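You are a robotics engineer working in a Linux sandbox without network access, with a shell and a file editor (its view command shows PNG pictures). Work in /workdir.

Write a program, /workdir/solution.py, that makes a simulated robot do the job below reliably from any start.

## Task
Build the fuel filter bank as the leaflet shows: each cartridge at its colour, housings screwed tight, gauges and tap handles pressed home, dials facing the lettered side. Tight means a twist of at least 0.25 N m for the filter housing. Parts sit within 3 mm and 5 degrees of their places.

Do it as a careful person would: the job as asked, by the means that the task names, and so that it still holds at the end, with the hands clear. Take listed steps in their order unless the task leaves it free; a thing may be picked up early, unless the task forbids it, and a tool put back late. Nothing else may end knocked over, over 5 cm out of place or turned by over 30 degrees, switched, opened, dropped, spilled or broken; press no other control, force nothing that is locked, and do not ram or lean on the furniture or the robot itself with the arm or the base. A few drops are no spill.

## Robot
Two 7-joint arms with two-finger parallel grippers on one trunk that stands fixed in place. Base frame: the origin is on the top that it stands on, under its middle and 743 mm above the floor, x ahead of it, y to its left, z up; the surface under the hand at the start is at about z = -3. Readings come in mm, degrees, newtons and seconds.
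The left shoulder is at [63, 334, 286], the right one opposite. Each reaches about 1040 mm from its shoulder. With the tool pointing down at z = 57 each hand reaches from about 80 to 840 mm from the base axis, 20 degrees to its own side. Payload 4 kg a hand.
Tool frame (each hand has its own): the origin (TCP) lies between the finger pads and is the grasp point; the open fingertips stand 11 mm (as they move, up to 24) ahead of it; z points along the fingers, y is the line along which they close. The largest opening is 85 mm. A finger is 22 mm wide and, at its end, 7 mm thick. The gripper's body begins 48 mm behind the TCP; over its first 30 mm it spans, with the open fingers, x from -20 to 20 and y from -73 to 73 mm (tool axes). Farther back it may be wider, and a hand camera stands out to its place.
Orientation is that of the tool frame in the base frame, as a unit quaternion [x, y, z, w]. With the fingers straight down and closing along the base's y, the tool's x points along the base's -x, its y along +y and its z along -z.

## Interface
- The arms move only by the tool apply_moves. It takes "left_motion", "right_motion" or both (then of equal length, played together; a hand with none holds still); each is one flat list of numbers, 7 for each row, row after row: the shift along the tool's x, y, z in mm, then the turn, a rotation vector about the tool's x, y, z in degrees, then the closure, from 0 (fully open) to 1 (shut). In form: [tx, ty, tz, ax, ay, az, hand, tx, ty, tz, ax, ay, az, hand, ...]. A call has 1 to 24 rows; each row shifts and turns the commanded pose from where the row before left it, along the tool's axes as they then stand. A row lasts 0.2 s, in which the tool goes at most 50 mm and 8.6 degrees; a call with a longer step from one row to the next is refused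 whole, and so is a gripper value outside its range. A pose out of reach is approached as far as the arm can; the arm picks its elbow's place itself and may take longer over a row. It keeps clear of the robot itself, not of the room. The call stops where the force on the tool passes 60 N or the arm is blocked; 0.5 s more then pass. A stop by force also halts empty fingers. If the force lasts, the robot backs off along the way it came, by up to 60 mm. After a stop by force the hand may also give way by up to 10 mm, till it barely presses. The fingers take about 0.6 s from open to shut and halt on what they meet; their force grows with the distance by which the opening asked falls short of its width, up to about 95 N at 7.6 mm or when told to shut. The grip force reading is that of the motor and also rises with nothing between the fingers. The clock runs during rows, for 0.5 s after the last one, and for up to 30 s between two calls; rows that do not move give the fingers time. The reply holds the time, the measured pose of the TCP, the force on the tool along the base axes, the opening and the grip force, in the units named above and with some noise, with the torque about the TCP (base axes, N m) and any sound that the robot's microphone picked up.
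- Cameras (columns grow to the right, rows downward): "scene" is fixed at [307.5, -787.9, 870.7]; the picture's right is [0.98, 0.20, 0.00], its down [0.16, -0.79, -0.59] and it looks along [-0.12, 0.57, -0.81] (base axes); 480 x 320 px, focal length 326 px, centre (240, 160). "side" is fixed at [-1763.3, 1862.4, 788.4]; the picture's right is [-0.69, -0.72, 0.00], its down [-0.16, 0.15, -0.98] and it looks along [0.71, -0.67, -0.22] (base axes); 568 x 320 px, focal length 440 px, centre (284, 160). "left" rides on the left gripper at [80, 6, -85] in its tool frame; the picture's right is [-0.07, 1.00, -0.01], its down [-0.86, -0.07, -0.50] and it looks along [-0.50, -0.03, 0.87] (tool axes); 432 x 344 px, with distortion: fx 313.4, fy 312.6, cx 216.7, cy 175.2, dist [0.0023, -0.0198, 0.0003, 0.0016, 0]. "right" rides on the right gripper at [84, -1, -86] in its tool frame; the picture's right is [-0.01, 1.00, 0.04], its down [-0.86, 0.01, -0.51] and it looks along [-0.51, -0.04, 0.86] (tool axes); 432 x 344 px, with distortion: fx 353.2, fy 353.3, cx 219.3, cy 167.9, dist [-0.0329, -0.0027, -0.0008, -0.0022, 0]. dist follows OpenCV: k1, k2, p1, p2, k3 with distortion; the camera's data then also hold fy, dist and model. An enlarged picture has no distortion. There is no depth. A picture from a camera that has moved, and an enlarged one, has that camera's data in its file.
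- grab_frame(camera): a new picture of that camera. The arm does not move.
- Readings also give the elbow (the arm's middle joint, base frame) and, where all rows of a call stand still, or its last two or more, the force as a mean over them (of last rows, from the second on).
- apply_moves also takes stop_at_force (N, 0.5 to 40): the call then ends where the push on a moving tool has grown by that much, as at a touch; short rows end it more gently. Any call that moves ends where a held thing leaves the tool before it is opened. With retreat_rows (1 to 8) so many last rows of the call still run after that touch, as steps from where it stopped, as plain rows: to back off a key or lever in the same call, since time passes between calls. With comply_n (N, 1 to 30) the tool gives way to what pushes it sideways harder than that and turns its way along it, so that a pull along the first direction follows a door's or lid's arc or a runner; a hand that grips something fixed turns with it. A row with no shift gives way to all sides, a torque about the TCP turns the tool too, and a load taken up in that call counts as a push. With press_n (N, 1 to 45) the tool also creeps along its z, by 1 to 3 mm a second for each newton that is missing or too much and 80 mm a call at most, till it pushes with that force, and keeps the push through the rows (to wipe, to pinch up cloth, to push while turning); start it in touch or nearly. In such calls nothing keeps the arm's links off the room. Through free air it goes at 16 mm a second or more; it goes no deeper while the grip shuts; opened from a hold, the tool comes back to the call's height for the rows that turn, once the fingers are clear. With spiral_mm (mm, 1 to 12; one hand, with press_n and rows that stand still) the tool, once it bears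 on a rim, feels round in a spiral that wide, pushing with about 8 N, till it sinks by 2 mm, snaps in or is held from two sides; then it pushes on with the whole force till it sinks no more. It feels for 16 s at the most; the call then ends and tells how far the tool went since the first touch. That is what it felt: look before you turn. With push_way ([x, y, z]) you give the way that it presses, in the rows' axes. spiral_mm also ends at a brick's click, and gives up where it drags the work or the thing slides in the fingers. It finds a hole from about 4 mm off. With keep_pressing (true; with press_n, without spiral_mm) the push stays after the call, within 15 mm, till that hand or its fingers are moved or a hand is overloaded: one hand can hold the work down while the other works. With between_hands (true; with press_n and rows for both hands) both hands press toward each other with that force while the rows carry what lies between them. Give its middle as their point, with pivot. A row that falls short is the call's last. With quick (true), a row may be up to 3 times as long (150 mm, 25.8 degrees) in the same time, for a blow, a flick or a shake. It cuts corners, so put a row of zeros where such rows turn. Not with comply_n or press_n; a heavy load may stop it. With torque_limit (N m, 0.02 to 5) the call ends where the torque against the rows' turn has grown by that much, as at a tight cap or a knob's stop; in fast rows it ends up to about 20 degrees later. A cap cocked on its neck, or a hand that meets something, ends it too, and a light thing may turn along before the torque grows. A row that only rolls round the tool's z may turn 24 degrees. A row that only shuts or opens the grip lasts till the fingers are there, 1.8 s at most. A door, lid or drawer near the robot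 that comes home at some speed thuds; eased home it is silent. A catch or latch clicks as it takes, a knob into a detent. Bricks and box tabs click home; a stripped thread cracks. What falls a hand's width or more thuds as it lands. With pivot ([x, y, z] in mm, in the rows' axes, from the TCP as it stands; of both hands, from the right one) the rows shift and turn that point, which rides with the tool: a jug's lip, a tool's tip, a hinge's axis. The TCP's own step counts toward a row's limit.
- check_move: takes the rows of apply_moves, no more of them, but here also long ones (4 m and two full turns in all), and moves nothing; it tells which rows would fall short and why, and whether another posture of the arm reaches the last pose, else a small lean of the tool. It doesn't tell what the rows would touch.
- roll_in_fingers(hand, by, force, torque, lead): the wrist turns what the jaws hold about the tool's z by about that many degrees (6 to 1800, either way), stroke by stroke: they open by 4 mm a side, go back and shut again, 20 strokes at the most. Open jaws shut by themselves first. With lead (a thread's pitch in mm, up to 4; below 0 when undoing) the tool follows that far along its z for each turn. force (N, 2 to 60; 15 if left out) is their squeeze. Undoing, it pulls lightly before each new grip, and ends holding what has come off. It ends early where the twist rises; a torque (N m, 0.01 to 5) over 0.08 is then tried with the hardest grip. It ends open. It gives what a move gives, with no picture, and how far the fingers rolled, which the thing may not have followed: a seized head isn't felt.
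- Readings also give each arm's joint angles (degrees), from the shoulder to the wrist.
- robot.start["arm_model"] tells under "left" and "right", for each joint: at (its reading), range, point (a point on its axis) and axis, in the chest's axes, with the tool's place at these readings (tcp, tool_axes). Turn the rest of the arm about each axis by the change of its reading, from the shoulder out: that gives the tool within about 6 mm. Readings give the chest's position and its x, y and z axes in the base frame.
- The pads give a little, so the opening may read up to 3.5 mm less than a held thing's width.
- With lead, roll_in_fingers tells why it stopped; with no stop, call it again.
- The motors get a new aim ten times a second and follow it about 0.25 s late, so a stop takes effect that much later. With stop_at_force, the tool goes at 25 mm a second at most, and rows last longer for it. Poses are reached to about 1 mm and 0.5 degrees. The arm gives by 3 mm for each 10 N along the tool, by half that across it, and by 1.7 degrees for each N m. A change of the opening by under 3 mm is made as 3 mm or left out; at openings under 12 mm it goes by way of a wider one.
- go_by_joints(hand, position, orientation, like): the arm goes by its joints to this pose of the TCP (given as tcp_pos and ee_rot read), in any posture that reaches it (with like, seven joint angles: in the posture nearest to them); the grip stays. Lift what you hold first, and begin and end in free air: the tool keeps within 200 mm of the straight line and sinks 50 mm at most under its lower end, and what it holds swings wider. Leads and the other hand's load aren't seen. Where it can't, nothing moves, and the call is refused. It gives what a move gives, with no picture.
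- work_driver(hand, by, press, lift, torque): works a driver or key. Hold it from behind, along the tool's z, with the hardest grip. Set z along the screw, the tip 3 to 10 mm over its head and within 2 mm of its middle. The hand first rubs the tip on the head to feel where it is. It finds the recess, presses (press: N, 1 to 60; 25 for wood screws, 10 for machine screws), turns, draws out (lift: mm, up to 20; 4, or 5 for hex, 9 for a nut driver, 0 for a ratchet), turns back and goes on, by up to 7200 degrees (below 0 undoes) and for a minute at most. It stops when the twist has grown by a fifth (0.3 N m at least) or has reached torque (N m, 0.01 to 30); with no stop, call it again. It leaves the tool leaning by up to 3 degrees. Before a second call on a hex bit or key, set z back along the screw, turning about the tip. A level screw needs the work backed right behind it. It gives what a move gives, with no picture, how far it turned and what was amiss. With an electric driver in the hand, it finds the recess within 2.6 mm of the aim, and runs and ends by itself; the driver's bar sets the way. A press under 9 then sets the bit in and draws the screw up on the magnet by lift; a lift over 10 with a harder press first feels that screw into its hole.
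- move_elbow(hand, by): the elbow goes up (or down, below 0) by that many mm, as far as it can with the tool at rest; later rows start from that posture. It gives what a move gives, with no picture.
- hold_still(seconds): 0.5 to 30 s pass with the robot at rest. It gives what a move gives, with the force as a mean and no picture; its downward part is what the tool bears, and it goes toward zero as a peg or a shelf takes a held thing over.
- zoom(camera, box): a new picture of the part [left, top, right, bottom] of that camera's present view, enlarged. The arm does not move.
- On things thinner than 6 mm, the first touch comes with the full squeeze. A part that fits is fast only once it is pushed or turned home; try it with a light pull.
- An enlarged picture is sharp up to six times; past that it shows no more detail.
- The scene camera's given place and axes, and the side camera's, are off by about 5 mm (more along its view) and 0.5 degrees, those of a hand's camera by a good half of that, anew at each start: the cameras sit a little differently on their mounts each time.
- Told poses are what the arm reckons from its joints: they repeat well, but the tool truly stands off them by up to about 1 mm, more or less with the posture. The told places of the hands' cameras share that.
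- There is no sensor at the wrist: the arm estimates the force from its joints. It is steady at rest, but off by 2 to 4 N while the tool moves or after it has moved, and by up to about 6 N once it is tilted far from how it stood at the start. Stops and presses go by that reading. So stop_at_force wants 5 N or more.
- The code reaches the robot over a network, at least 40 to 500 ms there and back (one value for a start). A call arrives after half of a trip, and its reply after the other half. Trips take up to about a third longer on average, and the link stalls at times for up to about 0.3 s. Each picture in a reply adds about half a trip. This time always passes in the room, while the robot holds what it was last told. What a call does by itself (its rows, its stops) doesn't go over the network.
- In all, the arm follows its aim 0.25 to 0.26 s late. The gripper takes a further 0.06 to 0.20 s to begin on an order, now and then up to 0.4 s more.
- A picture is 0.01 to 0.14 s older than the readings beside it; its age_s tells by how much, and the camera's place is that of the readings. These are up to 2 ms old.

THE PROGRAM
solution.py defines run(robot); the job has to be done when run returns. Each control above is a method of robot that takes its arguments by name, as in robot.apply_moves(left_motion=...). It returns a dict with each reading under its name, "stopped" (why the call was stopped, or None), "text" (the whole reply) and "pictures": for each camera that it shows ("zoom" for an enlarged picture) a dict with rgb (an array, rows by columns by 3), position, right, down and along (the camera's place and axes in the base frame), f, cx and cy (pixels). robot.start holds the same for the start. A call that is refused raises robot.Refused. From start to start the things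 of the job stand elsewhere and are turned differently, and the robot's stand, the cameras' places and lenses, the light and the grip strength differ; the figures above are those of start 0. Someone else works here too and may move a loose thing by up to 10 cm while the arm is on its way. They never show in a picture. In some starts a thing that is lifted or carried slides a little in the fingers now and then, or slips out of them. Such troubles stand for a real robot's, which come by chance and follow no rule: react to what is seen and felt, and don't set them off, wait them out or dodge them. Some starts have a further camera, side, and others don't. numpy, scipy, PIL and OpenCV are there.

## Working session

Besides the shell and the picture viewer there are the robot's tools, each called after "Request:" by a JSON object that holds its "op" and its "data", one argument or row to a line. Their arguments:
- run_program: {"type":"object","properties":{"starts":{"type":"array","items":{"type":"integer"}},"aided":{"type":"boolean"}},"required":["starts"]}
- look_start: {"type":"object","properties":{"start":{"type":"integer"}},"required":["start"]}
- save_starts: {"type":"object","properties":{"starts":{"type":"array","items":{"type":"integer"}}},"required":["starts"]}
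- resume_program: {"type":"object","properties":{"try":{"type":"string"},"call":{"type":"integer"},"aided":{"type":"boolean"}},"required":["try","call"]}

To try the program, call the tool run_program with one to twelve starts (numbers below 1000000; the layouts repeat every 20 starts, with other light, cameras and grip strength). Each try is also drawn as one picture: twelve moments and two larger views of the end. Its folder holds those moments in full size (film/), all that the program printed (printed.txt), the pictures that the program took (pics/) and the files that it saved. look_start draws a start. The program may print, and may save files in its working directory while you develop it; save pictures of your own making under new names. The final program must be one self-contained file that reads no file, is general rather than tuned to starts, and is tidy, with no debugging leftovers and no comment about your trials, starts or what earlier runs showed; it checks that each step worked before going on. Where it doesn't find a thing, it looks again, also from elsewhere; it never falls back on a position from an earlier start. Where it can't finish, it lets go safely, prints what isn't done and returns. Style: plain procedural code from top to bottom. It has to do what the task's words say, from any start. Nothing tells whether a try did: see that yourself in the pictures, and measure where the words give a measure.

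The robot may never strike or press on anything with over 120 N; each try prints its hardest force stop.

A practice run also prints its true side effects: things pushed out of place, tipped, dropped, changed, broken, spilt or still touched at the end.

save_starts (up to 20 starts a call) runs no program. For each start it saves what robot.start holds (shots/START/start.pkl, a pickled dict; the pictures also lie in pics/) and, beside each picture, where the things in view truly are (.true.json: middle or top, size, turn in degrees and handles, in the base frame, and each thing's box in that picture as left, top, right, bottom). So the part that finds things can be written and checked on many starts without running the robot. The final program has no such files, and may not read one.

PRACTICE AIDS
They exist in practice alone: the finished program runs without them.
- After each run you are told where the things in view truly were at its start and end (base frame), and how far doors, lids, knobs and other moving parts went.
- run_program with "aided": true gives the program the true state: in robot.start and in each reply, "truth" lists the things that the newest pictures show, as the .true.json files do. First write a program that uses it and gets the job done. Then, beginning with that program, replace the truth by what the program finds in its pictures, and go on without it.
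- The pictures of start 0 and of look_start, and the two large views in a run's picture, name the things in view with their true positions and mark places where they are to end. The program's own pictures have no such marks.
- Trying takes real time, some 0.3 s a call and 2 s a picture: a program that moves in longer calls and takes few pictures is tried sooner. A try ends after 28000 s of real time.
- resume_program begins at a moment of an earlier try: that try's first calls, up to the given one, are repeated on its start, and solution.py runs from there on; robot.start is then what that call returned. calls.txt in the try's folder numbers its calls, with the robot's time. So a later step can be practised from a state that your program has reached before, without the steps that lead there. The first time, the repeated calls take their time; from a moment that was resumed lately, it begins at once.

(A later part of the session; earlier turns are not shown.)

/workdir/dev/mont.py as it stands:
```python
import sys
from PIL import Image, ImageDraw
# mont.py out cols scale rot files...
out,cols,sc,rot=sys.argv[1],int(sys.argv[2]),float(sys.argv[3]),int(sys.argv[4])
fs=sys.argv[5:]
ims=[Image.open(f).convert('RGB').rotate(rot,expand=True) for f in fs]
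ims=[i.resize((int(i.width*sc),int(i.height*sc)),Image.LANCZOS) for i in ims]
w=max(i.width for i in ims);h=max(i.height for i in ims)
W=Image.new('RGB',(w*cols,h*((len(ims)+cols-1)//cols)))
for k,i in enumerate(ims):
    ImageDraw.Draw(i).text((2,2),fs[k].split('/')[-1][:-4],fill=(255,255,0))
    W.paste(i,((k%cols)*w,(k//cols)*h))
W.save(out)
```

Request:
{"op": "run_program", "data": {
  "starts": [59,41,43,45,46,47,49,50,51]
}}

```text
start 59: the program ran to its end; ended at 2701 s after 1244 calls; force stops 1, the hardest at 60 N; side effects: none; picture: runs/030_start59/film.png
truly, at the start (base frame, mm): seal ring middle [237.0, 116.0, 14.0], turned 84.0 degrees; core tube middle [399.0, 140.0, 38.0], turned 41.0 degrees; coarse cartridge middle [228.0, 649.0, 28.0], turned -93.0 degrees; end plug middle [340.0, 333.0, 7.0], turned 125.0 degrees; seal ring middle [238.0, 50.0, 14.0], turned -82.0 degrees; core tube middle [404.0, 47.0, 38.0], turned -143.0 degrees; medium cartridge middle [260.0, 792.0, 28.0], turned -146.0 degrees; end plug middle [144.0, 182.0, 7.0], turned -170.0 degrees; seal ring middle [247.0, -23.0, 14.0], turned 92.0 degrees; core tube middle [442.0, 4.0, 38.0], turned 3.0 degrees; fine cartridge middle [111.0, 575.0, 28.0], turned -73.0 degrees; end plug middle [162.0, -67.0, 7.0], turned -33.0 degrees; filter housing middle [457.0, 769.0, 19.0], turned 23.0 degrees; filter housing middle [339.0, 666.0, 19.0], turned -12.0 degrees; filter housing middle [376.0, 523.0, 19.0], turned -114.0 degrees; pressure gauge middle [323.0, 17.0, 14.0], turned -16.0 degrees
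truly, at the end (base frame, mm): core tube middle [243.0, 437.0, 79.0], turned -117.0 degrees; coarse cartridge middle [243.0, 437.0, 79.0], turned -146.0 degrees; end plug middle [244.0, 437.0, 114.0], turned 170.0 degrees; seal ring middle [249.0, 356.0, 31.0], turned -141.0 degrees; core tube middle [248.0, 357.0, 79.0], turned -147.0 degrees; medium cartridge middle [249.0, 356.0, 79.0], turned -147.0 degrees; end plug middle [254.0, 276.0, 115.0], turned -127.0 degrees; seal ring middle [253.0, 277.0, 31.0], turned 31.0 degrees; core tube middle [253.0, 276.0, 79.0], turned 51.0 degrees; fine cartridge middle [254.0, 276.0, 79.0], turned -64.0 degrees; end plug middle [248.0, 357.0, 115.0], turned -142.0 degrees; filter housing middle [253.0, 277.0, 85.0], turned 109.0 degrees; filter housing middle [243.0, 436.0, 85.0], turned 115.0 degrees; filter housing middle [248.0, 357.0, 85.0], turned -113.0 degrees; pressure gauge middle [282.0, 219.0, 64.0], turned -85.0 degrees; red tap handle middle [214.0, 494.0, 54.0], turned -86.0 degrees
Setback with a plug: a part is no longer where it was.
The filter bank is built.
 wall 3757 MB 359

start 41: the program ran to its end; ended at 2103 s after 1025 calls; force stops 0; side effects: none; picture: runs/030_start41/film.png
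truly, at the start (base frame, mm): seal ring middle [242.0, -397.0, 13.0], turned 76.0 degrees; core tube middle [443.0, -434.0, 37.0], turned 154.0 degrees; coarse cartridge middle [329.0, 93.0, 28.0], turned 85.0 degrees; end plug middle [334.0, -298.0, 7.0], turned 51.0 degrees; seal ring middle [230.0, -468.0, 13.0], turned 68.0 degrees; core tube middle [414.0, -506.0, 37.0], turned -110.0 degrees; medium cartridge middle [441.0, 55.0, 28.0], turned -146.0 degrees; end plug middle [429.0, -295.0, 7.0], turned 63.0 degrees; seal ring middle [221.0, -542.0, 13.0], turned 91.0 degrees; core tube middle [378.0, -584.0, 37.0], turned -15.0 degrees; fine cartridge middle [304.0, 251.0, 28.0], turned 145.0 degrees; end plug middle [160.0, -309.0, 7.0], turned -164.0 degrees; filter housing middle [433.0, 386.0, 18.0], turned 169.0 degrees; filter housing middle [513.0, 198.0, 18.0], turned -37.0 degrees; filter housing middle [440.0, -44.0, 18.0], turned 85.0 degrees; pressure gauge middle [453.0, -479.0, 10.0], turned -19.0 degrees
truly, at the end (base frame, mm): seal ring middle [288.0, -117.0, 31.0], turned 53.0 degrees; core tube middle [296.0, -37.0, 78.0], turned 179.0 degrees; coarse cartridge middle [297.0, -37.0, 78.0], turned 134.0 degrees; end plug middle [297.0, -37.0, 114.0], turned 130.0 degrees; seal ring middle [280.0, -196.0, 31.0], turned -138.0 degrees; core tube middle [289.0, -116.0, 78.0], turned -76.0 degrees; medium cartridge middle [289.0, -116.0, 78.0], turned -91.0 degrees; end plug middle [289.0, -116.0, 114.0], turned 157.0 degrees; seal ring middle [296.0, -38.0, 31.0], turned -52.0 degrees; core tube middle [280.0, -196.0, 78.0], turned 29.0 degrees; fine cartridge middle [280.0, -196.0, 78.0], turned 56.0 degrees; end plug middle [280.0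, -196.0, 114.0], turned -178.0 degrees; filter housing middle [280.0, -196.0, 84.0], turned 91.0 degrees; filter housing middle [297.0, -37.0, 84.0], turned 93.0 degrees; filter housing middle [288.0, -116.0, 84.0], turned 96.0 degrees; pressure gauge middle [300.0, -257.0, 64.0], turned -96.0 degrees
Setback with a handle: a part is no longer where it was.
The filter bank is built.
 wall 2998 MB 363

start 43: the program ran to its end; ended at 1996 s after 1071 calls; force stops 0; side effects: none; picture: runs/030_start43/film.png
truly, at the start (base frame, mm): seal ring middle [236.0, -324.0, 11.0], turned -81.0 degrees; core tube middle [399.0, -303.0, 34.0], turned 139.0 degrees; coarse cartridge middle [390.0, 392.0, 25.0], turned 29.0 degrees; end plug middle [132.0, -145.0, 5.0], turned 83.0 degrees; seal ring middle [252.0, -391.0, 11.0], turned -57.0 degrees; core tube middle [407.0, -348.0, 34.0], turned -94.0 degrees; medium cartridge middle [173.0, 311.0, 25.0], turned -95.0 degrees; end plug middle [398.0, -76.0, 5.0], turned 147.0 degrees; seal ring middle [256.0, -458.0, 11.0], turned 115.0 degrees; core tube middle [428.0, -450.0, 34.0], turned -172.0 degrees; fine cartridge middle [208.0, 201.0, 25.0], turned -21.0 degrees; end plug middle [225.0, -241.0, 5.0], turned -130.0 degrees; filter housing middle [276.0, 453.0, 16.0], turned -6.0 degrees; filter housing middle [406.0, 310.0, 16.0], turned -25.0 degrees; filter housing middle [474.0, 167.0, 16.0], turned 101.0 degrees; pressure gauge middle [337.0, -394.0, 11.0], turned 176.0 degrees
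truly, at the end (base frame, mm): seal ring middle [286.0, 26.0, 28.0], turned -86.0 degrees; coarse cartridge middle [286.0, 26.0, 73.0], turned -57.0 degrees; end plug middle [275.0, -126.0, 107.0], turned 142.0 degrees; seal ring middle [275.0, -126.0, 28.0], turned -76.0 degrees; medium cartridge middle [280.0, -50.0, 73.0], turned -83.0 degrees; end plug middle [286.0, 26.0, 107.0], turned 135.0 degrees; seal ring middle [280.0, -50.0, 28.0], turned -168.0 degrees; fine cartridge middle [275.0, -126.0, 73.0], turned -3.0 degrees; end plug middle [280.0, -50.0, 107.0], turned -71.0 degrees; filter housing middle [275.0, -126.0, 79.0], turned -161.0 degrees; filter housing middle [280.0, -50.0, 79.0], turned 10.0 degrees; filter housing middle [286.0, 26.0, 79.0], turned 10.0 degrees; pressure gauge middle [295.0, -184.0, 60.0], turned -95.0 degrees; red tap handle middle [266.0, 84.0, 50.0], turned 86.0 degrees; pressure gauge middle [314.0, 81.0, 60.0], turned -94.0 degrees; green tap handle middle [247.0, -180.0, 50.0], turned -94.0 degrees
The filter bank is built.
 wall 2934 MB 356

start 45: the program ran to its end; ended at 963 s after 528 calls; force stops 0; side effects: none; picture: runs/030_start45/film.png
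truly, at the start (base frame, mm): seal ring middle [189.0, -248.0, 16.0], turned -73.0 degrees; core tube middle [376.0, -263.0, 39.0], turned 127.0 degrees; coarse cartridge middle [194.0, 248.0, 30.0], turned -150.0 degrees; end plug middle [329.0, -199.0, 10.0], turned 122.0 degrees; seal ring middle [187.0, -315.0, 16.0], turned -92.0 degrees; core tube middle [349.0, -342.0, 39.0], turned 175.0 degrees; medium cartridge middle [296.0, 202.0, 30.0], turned 41.0 degrees; end plug middle [125.0, -268.0, 10.0], turned -26.0 degrees; seal ring middle [194.0, -386.0, 16.0], turned 100.0 degrees; core tube middle [357.0, -374.0, 39.0], turned -78.0 degrees; fine cartridge middle [189.0, 503.0, 30.0], turned 170.0 degrees; end plug middle [296.0, -393.0, 19.0], turned 21.0 degrees; filter housing middle [333.0, 398.0, 21.0], turned -100.0 degrees; filter housing middle [455.0, 324.0, 21.0], turned 110.0 degrees; filter housing middle [417.0, 133.0, 21.0], turned -116.0 degrees; pressure gauge middle [270.0, -281.0, 16.0], turned -49.0 degrees
truly, at the end (base frame, mm): seal ring middle [330.0, -15.0, 6.0], turned -62.0 degrees; core tube middle [376.0, -263.0, 39.0], turned 127.0 degrees; coarse cartridge middle [194.0, 248.0, 30.0], turned -150.0 degrees; end plug middle [329.0, -199.0, 10.0], turned 122.0 degrees; seal ring middle [329.0, -15.0, 2.0], turned -128.0 degrees; core tube middle [349.0, -342.0, 39.0], turned 175.0 degrees; medium cartridge middle [296.0, 202.0, 30.0], turned 41.0 degrees; end plug middle [125.0, -268.0, 10.0], turned -26.0 degrees; seal ring middle [328.0, -15.0, 10.0], turned 0.0 degrees; core tube middle [356.0, -374.0, 39.0], turned -78.0 degrees; fine cartridge middle [189.0, 503.0, 30.0], turned 170.0 degrees; end plug middle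 [296.0, -393.0, 19.0], turned 21.0 degrees; filter housing middle [333.0, 398.0, 21.0], turned -100.0 degrees; filter housing middle [455.0, 324.0, 21.0], turned 110.0 degrees; filter housing middle [417.0, 133.0, 21.0], turned -116.0 degrees; pressure gauge middle [270.0, -281.0, 16.0], turned -49.0 degrees
Setback with a ring: the ring clung to a finger.
Setback with a ring: the ring clung to a finger.
Setback with a ring: the ring clung to a finger.
Not done: ring, ring, ring, tube, tube, tube, yellow cartridge, red cartridge, blue cartridge, plug, plug, plug, housing, housing, housing, red handle, green handle, gauge, gauge.
 wall 1744 MB 361

start 46: the program ran to its end; ended at 2216 s after 1118 calls; force stops 0; side effects: none; picture: runs/030_start46/film.png
truly, at the start (base frame, mm): seal ring middle [108.0, -58.0, 15.0], turned -49.0 degrees; core tube middle [273.0, 59.0, 39.0], turned -115.0 degrees; coarse cartridge middle [288.0, 812.0, 29.0], turned -143.0 degrees; end plug middle [521.0, 21.0, 8.0], turned -64.0 degrees; seal ring middle [145.0, -114.0, 15.0], turned -73.0 degrees; core tube middle [283.0, -18.0, 39.0], turned -109.0 degrees; medium cartridge middle [360.0, 671.0, 29.0], turned -12.0 degrees; end plug middle [471.0, 146.0, 8.0], turned 103.0 degrees; seal ring middle [185.0, -182.0, 15.0], turned -68.0 degrees; core tube middle [330.0, -75.0, 39.0], turned -146.0 degrees; fine cartridge middle [405.0, 575.0, 29.0], turned 65.0 degrees; end plug middle [439.0, -191.0, 8.0], turned -123.0 degrees; filter housing middle [525.0, 752.0, 20.0], turned -136.0 degrees; filter housing middle [504.0, 623.0, 20.0], turned -164.0 degrees; filter housing middle [494.0, 521.0, 20.0], turned -7.0 degrees; pressure gauge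 middle [207.0, -3.0, 15.0], turned -55.0 degrees
truly, at the end (base frame, mm): core tube middle [294.0, 386.0, 80.0], turned -35.0 degrees; coarse cartridge middle [294.0, 386.0, 80.0], turned 125.0 degrees; end plug middle [294.0, 386.0, 116.0], turned 70.0 degrees; core tube middle [284.0, 225.0, 80.0], turned -46.0 degrees; medium cartridge middle [289.0, 306.0, 80.0], turned -112.0 degrees; end plug middle [290.0, 305.0, 116.0], turned 160.0 degrees; core tube middle [289.0, 306.0, 80.0], turned -68.0 degrees; fine cartridge middle [285.0, 226.0, 80.0], turned -42.0 degrees; end plug middle [284.0, 225.0, 116.0], turned 37.0 degrees; filter housing middle [294.0, 386.0, 86.0], turned 15.0 degrees; filter housing middle [284.0, 225.0, 86.0], turned 8.0 degrees; filter housing middle [289.0, 306.0, 86.0], turned -93.0 degrees; pressure gauge middle [306.0, 164.0, 66.0], turned -93.0 degrees; red tap handle middle [272.0, 447.0, 56.0], turned -93.0 degrees; pressure gauge middle [323.0, 444.0, 66.0], turned -95.0 degrees; green tap handle middle [255.0, 167.0, 56.0], turned -94.0 degrees
Setback with a plug: the left arm was stopped (stopped (left hand): the held thing left the tool; the commanded pose is now the measured one).
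Setback with a plug: the left hand missed the plug.
Setback with a plug: a part is no longer where it was.
Setback with a plug: a part lies otherwise than it seemed.
Setback with a plug: a part lies otherwise than it seemed.
The filter bank is built.
 wall 3276 MB 356

start 47: the program ran to its end; ended at 2304 s after 987 calls; force stops 0; side effects: none; picture: runs/030_start47/film.png
truly, at the start (base frame, mm): seal ring middle [191.0, -311.0, 21.0], turned -77.0 degrees; core tube middle [386.0, -273.0, 47.0], turned -178.0 degrees; coarse cartridge middle [235.0, 350.0, 36.0], turned -157.0 degrees; end plug middle [158.0, -254.0, 14.0], turned 69.0 degrees; seal ring middle [219.0, -382.0, 21.0], turned -67.0 degrees; core tube middle [421.0, -327.0, 47.0], turned -35.0 degrees; medium cartridge middle [340.0, 239.0, 36.0], turned -108.0 degrees; end plug middle [209.0, -106.0, 14.0], turned -133.0 degrees; seal ring middle [244.0, -465.0, 21.0], turned -52.0 degrees; core tube middle [410.0, -404.0, 47.0], turned 23.0 degrees; fine cartridge middle [329.0, 319.0, 36.0], turned -46.0 degrees; end plug middle [410.0, -165.0, 14.0], turned 152.0 degrees; filter housing middle [225.0, 483.0, 26.0], turned -82.0 degrees; filter housing middle [447.0, 436.0, 26.0], turned -146.0 degrees; filter housing middle [418.0, 129.0, 26.0], turned 44.0 degrees; pressure gauge middle [560.0, -278.0, 10.0], turned 137.0 degrees
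truly, at the end (base frame, mm): seal ring middle [283.0, 90.0, 39.0], turned -79.0 degrees; core tube middle [283.0, 89.0, 90.0], turned -76.0 degrees; coarse cartridge middle [284.0, 90.0, 90.0], turned 137.0 degrees; end plug middle [299.0, -80.0, 128.0], turned 84.0 degrees; seal ring middle [298.0, -79.0, 39.0], turned -69.0 degrees; core tube middle [291.0, 5.0, 90.0], turned 67.0 degrees; medium cartridge middle [291.0, 5.0, 90.0], turned -114.0 degrees; end plug middle [292.0, 5.0, 128.0], turned -178.0 degrees; seal ring middle [291.0, 5.0, 39.0], turned 42.0 degrees; core tube middle [299.0, -80.0, 90.0], turned 149.0 degrees; fine cartridge middle [299.0, -80.0, 90.0], turned -103.0 degrees; end plug middle [283.0, 90.0, 128.0], turned -126.0 degrees; filter housing middle [299.0, -80.0, 96.0], turned 104.0 degrees; filter housing middle [291.0, 5.0, 96.0], turned 123.0 degrees; filter housing middle [283.0, 89.0, 96.0], turned 119.0 degrees; pressure gauge middle [304.0, 155.0, 75.0], turned -85.0 degrees
The filter bank is built.
 wall 3104 MB 337

start 49: the program ran to its end; ended at 2296 s after 1099 calls; force stops 0; side effects: none; picture: runs/030_start49/film.png
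truly, at the start (base frame, mm): seal ring middle [251.0, -248.0, 11.0], turned 82.0 degrees; core tube middle [407.0, -296.0, 34.0], turned 134.0 degrees; coarse cartridge middle [238.0, 532.0, 25.0], turned 3.0 degrees; end plug middle [124.0, -139.0, 5.0], turned 158.0 degrees; seal ring middle [234.0, -314.0, 11.0], turned -96.0 degrees; core tube middle [405.0, -371.0, 34.0], turned 21.0 degrees; medium cartridge middle [315.0, 244.0, 25.0], turned -162.0 degrees; end plug middle [185.0, -129.0, 5.0], turned 148.0 degrees; seal ring middle [213.0, -381.0, 11.0], turned -95.0 degrees; core tube middle [360.0, -411.0, 34.0], turned -137.0 degrees; fine cartridge middle [178.0, 242.0, 25.0], turned -11.0 degrees; end plug middle [327.0, -185.0, 5.0], turned -61.0 degrees; filter housing middle [361.0, 402.0, 16.0], turned 88.0 degrees; filter housing middle [467.0, 301.0, 16.0], turned 9.0 degrees; filter housing middle [416.0, 233.0, 42.0], turned -98.0 degrees; pressure gauge middle [408.0, -210.0, 2.0], turned -128.0 degrees
truly, at the end (base frame, mm): seal ring middle [265.0, 92.0, 28.0], turned 167.0 degrees; core tube middle [265.0, 91.0, 73.0], turned -119.0 degrees; coarse cartridge middle [265.0, 91.0, 73.0], turned 169.0 degrees; end plug middle [254.0, -60.0, 107.0], turned -143.0 degrees; seal ring middle [260.0, 16.0, 28.0], turned -124.0 degrees; core tube middle [260.0, 16.0, 73.0], turned 140.0 degrees; medium cartridge middle [260.0, 16.0, 73.0], turned -155.0 degrees; end plug middle [265.0, 91.0, 107.0], turned 154.0 degrees; seal ring middle [254.0, -61.0, 28.0], turned -115.0 degrees; core tube middle [254.0, -60.0, 73.0], turned -4.0 degrees; fine cartridge middle [254.0, -61.0, 73.0], turned -12.0 degrees; end plug middle [260.0, 16.0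, 107.0], turned -5.0 degrees; filter housing middle [254.0, -60.0, 78.0], turned -166.0 degrees; filter housing middle [259.0, 16.0, 78.0], turned -168.0 degrees; filter housing middle [265.0, 91.0, 78.0], turned 136.0 degrees; pressure gauge middle [293.0, 146.0, 59.0], turned -93.0 degrees
Setback with a handle: the handle slipped out.
Setback with a handle: the right arm was stopped (stopped (right hand): the held thing left the tool; the commanded pose is now the measured one).
The filter bank is built.
 wall 3112 MB 329

start 50: the program ran to its end; ended at 2350 s after 1168 calls; force stops 0; side effects: none; picture: runs/030_start50/film.png
truly, at the start (base frame, mm): seal ring middle [192.0, -142.0, 19.0], turned 109.0 degrees; core tube middle [366.0, -134.0, 44.0], turned 87.0 degrees; coarse cartridge middle [219.0, 487.0, 34.0], turned 16.0 degrees; end plug middle [355.0, -265.0, 23.0], turned 139.0 degrees; seal ring middle [207.0, -210.0, 19.0], turned -77.0 degrees; core tube middle [371.0, -200.0, 44.0], turned 161.0 degrees; medium cartridge middle [359.0, 333.0, 34.0], turned -3.0 degrees; end plug middle [400.0, 129.0, 13.0], turned -72.0 degrees; seal ring middle [215.0, -290.0, 19.0], turned 83.0 degrees; core tube middle [394.0, -288.0, 44.0], turned 47.0 degrees; fine cartridge middle [356.0, 465.0, 34.0], turned -59.0 degrees; end plug middle [428.0, -7.0, 13.0], turned 18.0 degrees; filter housing middle [348.0, 560.0, 25.0], turned 51.0 degrees; filter housing middle [486.0, 469.0, 25.0], turned -30.0 degrees; filter housing middle [396.0, 216.0, 25.0], turned 48.0 degrees; pressure gauge middle [423.0, -162.0, 16.0], turned 87.0 degrees
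truly, at the end (base frame, mm): coarse cartridge middle [249.0, 235.0, 86.0], turned 23.0 degrees; end plug middle [261.0, 74.0, 122.0], turned -161.0 degrees; medium cartridge middle [255.0, 154.0, 86.0], turned 16.0 degrees; end plug middle [249.0, 236.0, 122.0], turned -8.0 degrees; seal ring middle [261.0, 73.0, 37.0], turned 76.0 degrees; fine cartridge middle [261.0, 74.0, 86.0], turned -67.0 degrees; end plug middle [255.0, 154.0, 122.0], turned 72.0 degrees; filter housing middle [255.0, 154.0, 92.0], turned 13.0 degrees; filter housing middle [261.0, 73.0, 92.0], turned 6.0 degrees; filter housing middle [249.0, 235.0, 92.0], turned 0.0 degrees; pressure gauge middle [270.0, 297.0, 71.0], turned -87.0 degrees; red tap handle middle [219.0, 293.0, 61.0], turned -86.0 degrees; pressure gauge middle [291.0, 14.0, 71.0], turned -87.0 degrees; green tap handle middle [240.0, 11.0, 61.0], turned -85.0 degrees; filter parts board middle [293.0, -207.0, 13.0], turned -85.0 degrees
Setback with a ring: the right arm was stopped (stopped (right hand): the held thing left the tool; the commanded pose is now the measured one).
Setback with a cartridge: the left arm was stopped (stopped in row 6 (left hand): the held thing left the tool; the commanded pose is now the measured one).
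Setback with a handle: the right arm was stopped (stopped in row 7 (right hand): the held thing left the tool; the commanded pose is now the measured one).
The filter bank is built.
 wall 3245 MB 365

start 51: the program ran to its end; ended at 2140 s after 1098 calls; force stops 0; side effects: none; picture: runs/030_start51/film.png
truly, at the start (base frame, mm): seal ring middle [109.0, -652.0, 13.0], turned -56.0 degrees; core tube middle [253.0, -553.0, 38.0], turned -125.0 degrees; coarse cartridge middle [398.0, -213.0, 28.0], turned -132.0 degrees; end plug middle [327.0, -302.0, 7.0], turned 66.0 degrees; seal ring middle [137.0, -724.0, 13.0], turned -76.0 degrees; core tube middle [319.0, -645.0, 38.0], turned 137.0 degrees; medium cartridge middle [271.0, 130.0, 28.0], turned 37.0 degrees; end plug middle [223.0, -538.0, 7.0], turned 33.0 degrees; seal ring middle [171.0, -787.0, 13.0], turned 94.0 degrees; core tube middle [329.0, -726.0, 38.0], turned 177.0 degrees; fine cartridge middle [236.0, 1.0, 28.0], turned -34.0 degrees; end plug middle [428.0, -832.0, 7.0], turned -97.0 degrees; filter housing middle [435.0, 118.0, 19.0], turned 21.0 degrees; filter housing middle [386.0, 17.0, 19.0], turned 178.0 degrees; filter housing middle [439.0, -92.0, 19.0], turned 17.0 degrees; pressure gauge middle [490.0, -654.0, 3.0], turned 157.0 degrees
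truly, at the end (base frame, mm): seal ring middle [263.0, -341.0, 31.0], turned -25.0 degrees; coarse cartridge middle [262.0, -260.0, 79.0], turned -115.0 degrees; end plug middle [266.0, -422.0, 115.0], turned 70.0 degrees; seal ring middle [262.0, -260.0, 31.0], turned 107.0 degrees; medium cartridge middle [264.0, -341.0, 79.0], turned 31.0 degrees; end plug middle [262.0, -260.0, 115.0], turned 107.0 degrees; seal ring middle [265.0, -421.0, 31.0], turned 91.0 degrees; core tube middle [264.0, -341.0, 79.0], turned 178.0 degrees; fine cartridge middle [264.0, -422.0, 79.0], turned -73.0 degrees; end plug middle [264.0, -341.0, 115.0], turned 20.0 degrees; filter housing middle [262.0, -260.0, 85.0], turned 30.0 degrees; filter housing middle [263.0, -341.0, 85.0], turned 27.0 degrees; filter housing middle [265.0, -422.0, 85.0], turned 4.0 degrees; pressure gauge middle [292.0, -481.0, 65.0], turned 92.0 degrees; red tap handle middle [235.0, -201.0, 54.0], turned -89.0 degrees; pressure gauge middle [286.0, -200.0, 65.0], turned -89.0 degrees
The filter bank is built.
 wall 2999 MB 353
```

```bash
cd /workdir; grep -v "LOG still\|LOG candid" runs/030_start45/log.txt | sed -n '/CHECKPOINT 0/,$p' | cut -c1-190 | grep -v "hold_" | head -75; python3 dev/mont.py /tmp/m.png 3 1 0 $(ls runs/030_start45/fits/*clings* | head -9)
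```

```text
CHECKPOINT 0 call 99
  LOG PLAN ('ring', None) left 20 [ 188. -315.   15.] {'width': np.float64(7.0), 'open': np.float64(13.0), 'tilt': 0, 'spin': 135, 'top': 1}
   #100 t278.6 apply l  p[186.9, 479.5, 400.6] F[-0.7, 0.3, -0.9] M[0.12, -0.37, 0.09] w5.3 g0.1  head pan, tilt: [9.3, 68.8]
   #101 t283.3 go_by r  p[405.8, -356.5, 324.4] F[1.3, -0.7, -2.3] M[0.09, 0.31, 0.08] w85.1 g0.1  head pan, tilt: [9.3, 68.8]
   #102 t287.7 go_by r  p[61.9, -644.0, 386.5] F[1.2, -1.2, -1.4] M[0.41, 0.26, -0.08] w85.1 g0.0  head pan, tilt: [9.3, 68.8]
   #103 t292.9 go_by l  p[505.9, 215.9, 336.2] F[-0.1, 0.5, -0.4] M[-0.05, -0.04, 0.01] w5.3 g0.0  head pan, tilt: [9.3, 68.8]
   #104 t297.9 go_by l  p[206.0, -304.7, 98.4] F[0.9, 0.5, 1.2] M[0.1, 0.13, 0.08] w5.3 g0.0  head pan, tilt: [9.3, 68.8]
   #105 t298.8 apply l  p[206.0, -304.6, 98.4] F[0.9, 0.6, 1.2] M[0.11, 0.11, 0.08] w13.2 g0.1  head pan, tilt: [9.3, 68.8]
  LOG confirm ring [ 188. -315.   15.] [0.99] [-0.5  0.2  0. ] [-0. -0.  0.]
   #109 t302.2 apply l {'stop_at_force': 8} p[205.3, -304.2, 67.8] F[-0.9, 0.5, 0.0] M[-0.16, -0.26, -0.05] w13.2 g0.0  head pan, tilt: [9.3, 68.8]
   #110 t304.0 apply l {'stop_at_force': 8} p[205.7, -304.2, 38.4] F[-0.9, 0.2, -0.1] M[-0.03, -0.18, 0.0] w13.2 g0.0  head pan, tilt: [9.3, 68.8]
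   #111 t304.7 apply l  p[205.7, -304.3, 38.4] F[-0.9, 0.2, -0.2] M[-0.03, -0.17, -0.01] w13.2 g0.1  head pan, tilt: [9.3, 68.8]
   #113 t307.1 apply l {'stop_at_force': 8} p[205.7, -304.6, 38.0] F[-0.8, 2.3, 4.3] M[-0.06, -0.05, 0.0] w13.2 g0.1  head pan, tilt: [9.3, 68.8]
   #114 t307.9 apply l  p[205.7, -304.6, 38.0] F[-0.5, 0.9, 2.2] M[-0.08, -0.07, -0.01] w13.2 g0.0  head pan, tilt: [9.3, 68.8]
  LOG ring depth [ 0.1 -0.3 -0.5]
   #115 t309.0 apply l  p[205.3, -304.3, 38.0] F[-1.4, -1.7, 2.7] M[0.02, -0.2, 0.0] w7.3 g54.4  head pan, tilt: [9.3, 68.8]
   #116 t311.0 apply l  p[205.8, -304.4, 138.2] F[-1.0, 0.9, -1.0] M[-0.14, -0.29, 0.07] w7.3 g54.3  head pan, tilt: [9.3, 68.8]
  FIT in hand [-0.7  -0.01 -0.02 -0.39  0.05  0.14  0.    0.    0.  ] [0.94]
   #119 t316.3 go_by l  p[270.0, 90.2, 151.2] F[-0.6, -0.2, -0.7] M[-0.04, -0.44, -0.08] w7.3 g54.5  head pan, tilt: [9.3, 68.8]
  FIT in hand [-0.04  0.04  0.26 -0.25  0.03 -0.01  0.    0.    0.  ] [0.93]
  FIT seat [-0.59 -0.45 -0.  ] [0.91]
   #122 t320.6 apply l {'stop_at_force': 8} p[270.5, 89.9, 91.5] F[-0.8, 0.6, 0.7] M[-0.15, -0.41, 0.14] w7.3 g54.3  head pan, tilt: [9.3, 68.8]
   #123 t321.4 apply l  p[270.5, 89.9, 91.4] F[-0.7, 0.6, 0.6] M[-0.16, -0.42, 0.15] w7.3 g54.4  head pan, tilt: [9.3, 68.8]
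   #125 t323.2 apply l  p[269.3, 89.6, 91.2] F[-0.4, 1.1, 0.0] M[-0.17, -0.23, 0.09] w7.3 g54.1  head pan, tilt: [9.3, 68.8]
   #127 t325.0 apply l  p[269.7, 90.1, 91.2] F[-0.8, 0.3, -0.2] M[-0.13, -0.23, -0.03] w7.3 g54.3  head pan, tilt: [9.3, 68.8]
   #129 t328.0 apply l {'stop_at_force': 8} p[269.6, 90.2, 83.9] F[-1.3, 0.6, -0.4] M[-0.14, -0.35, 0.14] w7.3 g54.1  head pan, tilt: [9.3, 68.8]
  LOG lowered ring [-0.3  0.1 28.6]
   #131 t330.0 apply l  p[269.7, 90.2, 84.0] F[-1.3, 0.6, -0.4] M[-0.14, -0.36, 0.13] w12.9 g0.1  head pan, tilt: [9.3, 68.8]
   #132 t331.5 apply l  p[270.3, 89.8, 145.0] F[-0.5, 0.0, -1.6] M[0.14, -0.22, -0.09] w12.9 g0.1  head pan, tilt: [9.3, 68.8]
  LOG clings 0.98 [-0.2 -0.1 -0.5]
   #135 t337.9 go_by l  p[353.7, -17.4, 89.3] F[-1.3, 0.1, 0.8] M[0.03, -0.31, 0.01] w12.9 g0.1  head pan, tilt: [9.3, 68.8]
   #136 t340.9 apply l {'stop_at_force': 8} p[353.8, -17.4, 28.8] F[-0.6, 0.7, 0.0] M[-0.05, -0.25, 0.11] w12.9 g0.0  head pan, tilt: [9.3, 68.8]
   #137 t343.0 apply l {'stop_at_force': 8} p[337.0, -15.1, 29.0] F[0.9, 0.8, 1.0] M[0.12, -0.12, 0.04] w12.9 g0.1  head pan, tilt: [9.3, 68.8]
   #138 t344.6 apply l  p[337.8, -14.9, 89.8] F[0.5, -0.4, -1.9] M[-0.07, 0.06, -0.15] w12.9 g0.0  head pan, tilt: [9.3, 68.8]
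  LOG clings 0.13 [-1.  -0.4 -0.1]
Setback with a ring: the ring clung to a finger.
  LOG PLAN ('ring', None) left 20 [ 190. -249.   15.] {'width': np.float64(7.0), 'open': np.float64(13.0), 'tilt': 0, 'spin': 75, 'top': 1}
   #141 t347.5 apply l  p[337.6, -15.1, 89.1] F[0.2, -0.2, -1.7] M[-0.06, 0.1, -0.14] w5.9 g0.0  head pan, tilt: [9.3, 68.8]
   #142 t350.0 go_by l  p[209.2, -254.6, 98.3] F[-0.6, 1.2, -0.3] M[-0.1, -0.16, 0.04] w5.9 g0.1  head pan, tilt: [9.3, 68.8]
   #143 t351.0 apply l  p[209.7, -254.3, 98.5] F[-0.8, 0.9, 0.0] M[-0.08, -0.2, 0.04] w12.9 g0.1  head pan, tilt: [9.3, 68.8]
  LOG confirm ring [ 190. -249.   15.] [0.99] [-0.6  0.6 -0. ] [-0. -0.  0.]
   #147 t354.5 apply l {'stop_at_force': 8} p[210.0, -252.9, 68.3] F[-0.2, 0.7, 1.2] M[-0.18, -0.03, 0.16] w12.9 g0.1  head pan, tilt: [9.3, 68.8]
   #148 t356.2 apply l {'stop_at_force': 8} p[209.1, -253.4, 38.1] F[-0.4, -0.5, 0.0] M[0.02, -0.17, 0.12] w12.9 g0.2  head pan, tilt: [9.3, 68.8]
   #149 t357.0 apply l  p[209.1, -253.4, 38.1] F[-0.4, -0.4, 0.1] M[0.01, -0.17, 0.11] w12.9 g0.1  head pan, tilt: [9.3, 68.8]
   #151 t359.4 apply l {'stop_at_force': 8} p[209.2, -253.5, 38.0] F[-0.6, 1.6, 5.1] M[0.04, -0.09, 0.09] w12.9 g0.5  head pan, tilt: [9.3, 68.8]
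   #152 t360.1 apply l  p[209.1, -253.6, 38.0] F[-0.5, 0.4, 2.4] M[0.04, -0.13, 0.09] w12.9 g0.0  head pan, tilt: [9.3, 68.8]
  LOG ring depth [-0.3 -0.2 -0.4]
   #153 t361.1 apply l  p[208.5, -253.7, 38.2] F[-1.3, 0.3, 2.6] M[0.09, -0.1, 0.08] w7.3 g57.2  head pan, tilt: [9.3, 68.8]
   #154 t363.0 apply l  p[209.4, -253.4, 138.1] F[-1.2, 1.7, -1.4] M[-0.28, -0.27, -0.03] w7.3 g57.5  head pan, tilt: [9.3, 68.8]
  FIT in hand [ 0.38 -0.04  0.11 -0.48  0.31 -0.06  0.    0.    0.  ] [0.92]
   #157 t368.7 go_by l  p[269.8, 90.2, 151.8] F[-0.6, -1.3, -0.4] M[0.19, -0.27, 0.06] w7.3 g57.4  head pan, tilt: [9.3, 68.8]
  FIT in hand [-0.07  0.05  0.15 -0.2  -0.3  -0.    0.    0.    0.  ] [0.95]
  FIT seat [-0.61 -0.24  0.04] [0.89]
   #160 t373.0 apply l {'stop_at_force': 8} p[269.8, 89.8, 91.2] F[-0.2, -0.2, 1.0] M[0.05, -0.23, -0.01] w7.3 g57.6  head pan, tilt: [9.3, 68.8]
   #161 t373.7 apply l  p[270.2, 90.2, 91.6] F[0.1, -0.1, 0.6] M[0.06, -0.18, -0.03] w7.3 g57.0  head pan, tilt: [9.3, 68.8]
   #163 t375.5 apply l  p[269.0, 89.9, 91.3] F[0.5, 0.0, 0.2] M[-0.02, -0.09, -0.02] w7.3 g56.8  head pan, tilt: [9.3, 68.8]
   #165 t377.3 apply l  p[269.5, 89.8, 92.3] F[0.1, -0.3, 0.3] M[0.11, -0.1, -0.02] w7.3 g57.4  head pan, tilt: [9.3, 68.8]
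   #167 t380.3 apply l {'stop_at_force': 8} p[269.1, 90.2, 84.8] F[-0.5, 0.1, -0.6] M[0.04, -0.08, 0.15] w7.3 g57.4  head pan, tilt: [9.3, 68.8]
  LOG lowered ring [-0.3 -0.1 29.1]
   #169 t382.3 apply l  p[269.1, 90.2, 84.9] F[-0.6, 0.2, -0.6] M[0.03, -0.08, 0.17] w12.9 g0.1  head pan, tilt: [9.3, 68.8]
   #170 t383.9 apply l  p[268.7, 89.4, 145.7] F[-0.8, 0.4, 0.1] M[0.04, -0.04, -0.1] w12.9 g0.1  head pan, tilt: [9.3, 68.8]
  LOG clings 0.97 [ 0.1 -0.3  0.2]
   #173 t390.3 go_by l  p[353.8, -17.3, 89.1] F[-1.1, 0.0, -0.4] M[0.17, -0.23, 0.07] w12.9 g0.0  head pan, tilt: [9.3, 68.8]
   #174 t393.3 apply l {'stop_at_force': 8} p[353.2, -17.5, 29.3] F[-0.2, -0.5, 1.0] M[-0.05, -0.2, 0.06] w12.9 g0.1  head pan, tilt: [9.3, 68.8]
   #175 t395.4 apply l {'stop_at_force': 8} p[337.1, -15.4, 29.5] F[0.9, -0.3, 0.0] M[0.02, -0.07, 0.01] w12.9 g0.1  head pan, tilt: [9.3, 68.8]
   #176 t397.0 apply l  p[337.4, -15.8, 90.2] F[-0.7, 0.1, -0.5] M[-0.15, -0.23, -0.08] w12.9 g0.1  head pan, tilt: [9.3, 68.8]
  LOG clings 0.18 [-1.2 -0.3  0.1]
Setback with a ring: the ring clung to a finger.
  LOG PLAN ('ring', None) left 22 [ 195. -387.   15.] {'width': np.float64(7.0), 'open': np.float64(13.0), 'tilt': 0, 'spin': 210, 'top': 1}
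   #179 t400.6 apply l  p[337.3, -15.7, 89.3] F[-0.6, 0.2, -0.5] M[-0.12, -0.23, -0.08] w5.9 g0.1  head pan, tilt: [9.3, 68.8]
   #180 t408.4 go_by l  p[191.5, -365.8, 98.1] F[0.0, 0.0, 0.1] M[0.06, -0.11, -0.1] w5.9 g0.1  head pan, tilt: [9.3, 68.8]
   #181 t409.3 apply l  p[191.6, -365.8, 98.0] F[0.0, 0.0, 0.1] M[0.04, -0.12, -0.09] w12.9 g0.1  head pan, tilt: [9.3, 68.8]
  LOG confirm ring [ 195. -387.   15.] [0.98] [-0.7  0.5  0.2] [ 0. -0.  0.]
   #185 t412.6 apply l {'stop_at_force': 8} p[191.3, -365.1, 68.3] F[0.4, -0.2, -0.2] M[0.17, -0.01, 0.05] w12.9 g0.1  head pan, tilt: [9.3, 68.8]
   #186 t414.6 apply l {'stop_at_force': 8} p[191.3, -364.7, 38.1] F[0.0, 0.2, 0.8] M[0.01, -0.23, 0.19] w12.9 g0.1  head pan, tilt: [9.3, 68.8]
```

View /tmp/m.png

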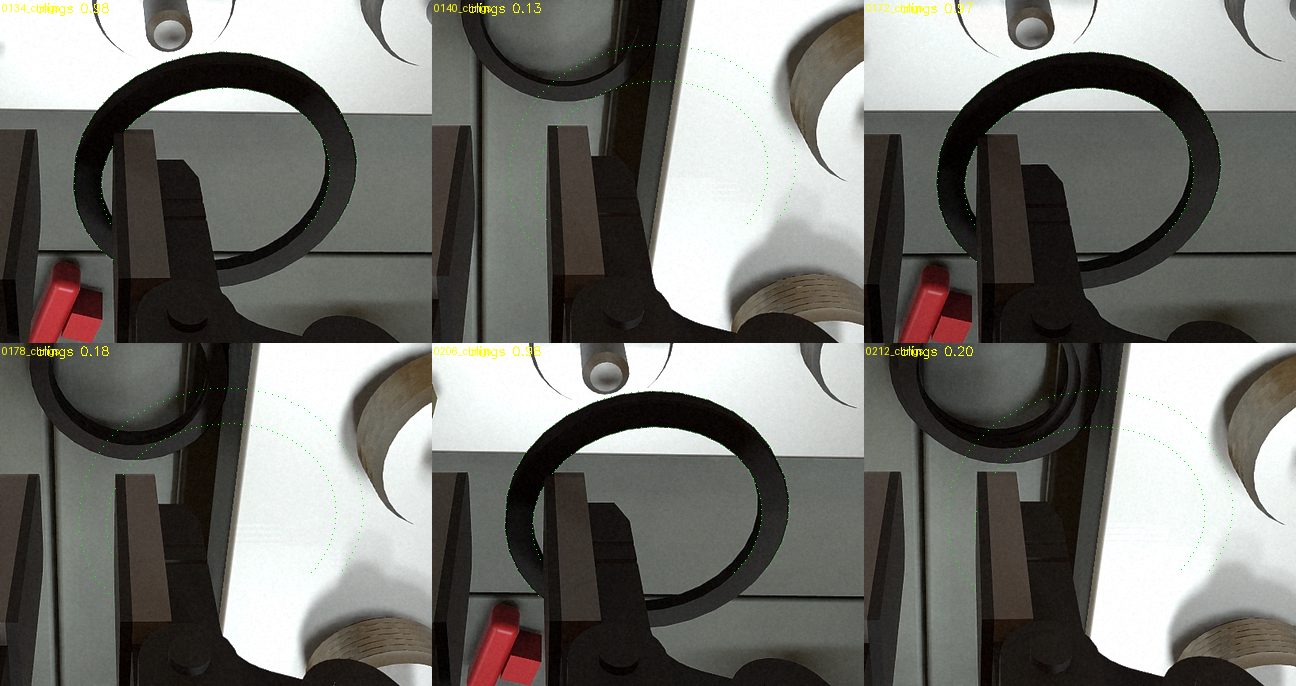

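```bash
cd /workdir && ls runs | head -20; for r in runs/00[5-9]*; do echo "== $r"; ls $r | tr '\n' ' '; echo; done; grep -h "w4[0-9]\.\|w3[0-9]\." runs/00[5-9]*/printed.txt runs/00[5-9]*/log.txt 2>/dev/null | cut -c1-220 | head -30
```

```text
002_start0
003_start0
004_start0
005_start0
006_start0
007_start0
007_start19
008_start0
009_start0
010_start0
011_start0
012_start22
012_start26
013_start20
013_start21
013_start31
013_start39
014_start22
014_start23
015_start20
== runs/005_start0
calls.txt film film.png g_08.pkl g_08.png g_a.pkl g_a.png g_b.pkl g_b.png g_half.pkl g_half.png g_open.pkl g_open.png g_side.pkl g_side.png g_side2.pkl g_side2.png own08.pkl own08.png pics printed.txt r_a.pkl r_a.png r_b.pkl r_b.png solution.py tu_a.pkl tu_a.png tu_b.pkl tu_b.png 
== runs/006_start0
calls.txt film film.png leaf0.pkl leaf0.png leaf1.pkl leaf1.png left0_f.pkl left0_f.png left0_g0.pkl left0_g0.png left0_g2.pkl left0_g2.png left0_z0.pkl left0_z0.png left0_z2.pkl left0_z2.png left1_f.pkl left1_f.png left1_z0.pkl left1_z0.png left1_z2.pkl left1_z2.png left2_f.pkl left2_f.png left2_g0.pkl left2_g0.png left2_g2.pkl left2_g2.png left2_z0.pkl left2_z0.png left2_z2.pkl left2_z2.png left3_f.pkl left3_f.png left3_z0.pkl left3_z0.png left3_z2.pkl left3_z2.png left4_f.pkl left4_f.png left4_z0.pkl left4_z0.png left4_z2.pkl left4_z2.png pics pole0.pkl pole0.png pole1.pkl pole1.png printed.txt right0_f.pkl right0_f.png right0_g0.pkl right0_g0.png right0_g2.pkl right0_g2.png right0_z0.pkl right0_z0.png right0_z2.pkl right0_z2.png right1_f.pkl right1_f.png right1_z0.pkl right1_z0.png right1_z2.pkl right1_z2.png right2_f.pkl right2_f.png right2_g0.pkl right2_g0.png right2_g2.pkl right2_g2.png right2_z0.pkl right2_z0.png right2_z2.pkl right2_z2.png right3_f.pkl right3_f.png right3_z0.pkl right3_z0.png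 right3_z2.pkl right3_z2.png right4_f.pkl right4_f.png right4_z0.pkl right4_z0.png right4_z2.pkl right4_z2.png solution.py start.pkl tray0.pkl tray0.png tray1.pkl tray1.png tray2.pkl tray2.png 
== runs/007_start0
film film.png pics printed.txt solution.py start.pkl 
== runs/007_start19
film film.png pics printed.txt solution.py start.pkl 
== runs/008_start0
calls.txt ck_cartridge.pkl ck_cartridge_done.pkl ck_plug.pkl ck_ring.pkl ck_ring_done.pkl ck_tube.pkl ck_tube_done.pkl film film.png fits log.txt pics printed.txt solution.py views 
== runs/009_start0
calls.txt ck_a.pkl film film.png fits log.txt pics printed.txt solution.py views 
   #12 t23.9 apply l  p[205.7, -330.9, 35.3] F[0.2, -0.7, 1.4] M[0.31, 0.03, 0.11] w47.2 g0.6  
   #13 t25.6 apply l  p[205.2, -329.9, 134.2] F[1.7, -0.2, -1.4] M[0.06, 0.14, 0.04] w47.2 g0.0  
   #14 t30.0 go_by l  p[265.4, 35.3, 119.4] F[2.1, -1.1, 1.8] M[0.26, 0.15, 0.17] w47.2 g0.1  
   #15 t30.7 apply l  p[263.4, 34.1, 95.9] F[1.4, 1.9, 0.2] M[-0.16, 0.32, 0.21] w47.2 g0.0  
   #16 t31.8 hold_ l {'seconds': 0.5} p[263.5, 34.1, 97.0] F[1.6, 1.8, 0.2] M[-0.18, 0.31, 0.23] w47.2 g0.1  
   #18 t33.1 apply l  p[264.9, 33.7, 69.5] F[2.1, 0.1, 0.4] M[0.0, 0.29, 0.11] w47.2 g0.1  
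   #19 t33.9 apply l  p[264.9, 34.3, 70.3] F[0.6, 1.3, 1.6] M[-0.16, 0.24, 0.04] w47.2 g0.1  
   #20 t34.6 apply l  p[264.4, 34.6, 70.2] F[0.9, 1.9, 0.4] M[-0.24, 0.24, 0.07] w47.2 g0.1  
   #21 t35.4 apply l  p[264.2, 34.6, 70.2] F[0.7, 1.8, 0.6] M[-0.26, 0.28, 0.09] w47.2 g0.0  
   #22 t37.6 apply l {'stop_at_force': 8} p[264.3, 34.4, 61.0] F[1.8, 0.6, -0.8] M[-0.1, 0.42, 0.18] w47.2 g0.0  
   #23 t38.7 apply l {'stop_at_force': 8} p[264.2, 34.5, 54.6] F[1.6, -0.5, -1.6] M[0.34, 0.42, 0.0] w47.2 g0.1  
   #41 t57.5 apply l  p[209.5, -395.5, 35.9] F[1.2, 0.4, 0.3] M[0.15, -0.03, 0.08] w47.5 g0.7  
   #42 t59.3 apply l  p[208.4, -395.6, 134.7] F[0.7, 0.8, -2.1] M[-0.01, 0.06, 0.06] w47.2 g0.0  
   #43 t64.3 go_by l  p[276.4, -40.9, 120.0] F[0.9, 0.2, 0.4] M[0.17, 0.17, 0.01] w47.2 g0.0  
   #44 t65.1 apply l  p[275.3, -41.1, 97.6] F[1.5, -0.4, 1.5] M[0.16, 0.16, 0.12] w47.2 g0.2  
   #45 t66.2 hold_ l {'seconds': 0.5} p[275.5, -41.2, 98.1] F[1.6, -0.6, 1.4] M[0.17, 0.17, 0.1] w47.2 g0.1  
   #47 t67.5 apply l  p[276.3, -41.5, 69.3] F[0.2, -0.5, -0.4] M[0.29, 0.11, 0.19] w47.2 g0.2  
   #48 t68.2 apply l  p[277.1, -41.5, 70.5] F[0.2, -0.6, 1.3] M[0.19, 0.1, 0.07] w47.2 g0.1  
   #49 t69.0 apply l  p[276.5, -41.4, 69.9] F[0.0, -0.7, -0.8] M[0.3, 0.23, 0.05] w47.2 g0.0  
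   #50 t71.2 apply l {'stop_at_force': 8} p[276.1, -41.6, 60.5] F[0.8, 0.2, 1.0] M[0.32, 0.09, 0.07] w47.2 g0.1  
   #51 t72.1 apply l {'stop_at_force': 8} p[276.8, -40.7, 54.7] F[-0.3, -0.5, 0.9] M[0.27, -0.07, 0.17] w47.2 g0.1  
   #68 t93.0 apply r  p[205.6, -477.2, 34.4] F[0.3, 1.8, -1.3] M[-0.07, -0.01, 0.18] w47.2 g1.0  
   #69 t94.8 apply r  p[205.3, -477.0, 134.9] F[0.6, 2.3, 0.2] M[-0.22, -0.11, 0.18] w47.2 g0.1  
   #72 t105.1 go_by r  p[282.6, -116.9, 120.3] F[1.5, 0.9, -1.1] M[0.12, 0.03, 0.12] w47.2 g0.2  
   #73 t105.9 apply r  p[281.7, -117.7, 95.5] F[-0.3, 0.0, 0.6] M[0.11, -0.23, 0.06] w47.2 g0.0  
   #74 t107.2 hold_ r {'seconds': 0.5} p[282.0, -117.7, 96.0] F[-0.2, 0.2, 0.7] M[0.06, -0.24, 0.06] w47.2 g0.1  
   #76 t108.5 apply r  p[283.6, -117.2, 70.4] F[-0.5, 0.3, 1.6] M[0.02, -0.31, 0.04] w47.2 g0.0  
   #77 t109.2 apply r  p[283.5, -117.2, 70.8] F[-1.8, 0.6, 2.2] M[0.05, -0.44, 0.1] w47.2 g0.0  
   #78 t110.0 apply r  p[283.5, -117.2, 70.9] F[-1.7, 0.0, 2.3] M[0.11, -0.45, 0.18] w47.2 g0.0  
   #79 t110.8 apply r  p[282.9, -116.4, 70.7] F[-0.8, 1.8, 2.5] M[-0.14, -0.29, 0.17] w47.2 g0.0  
```

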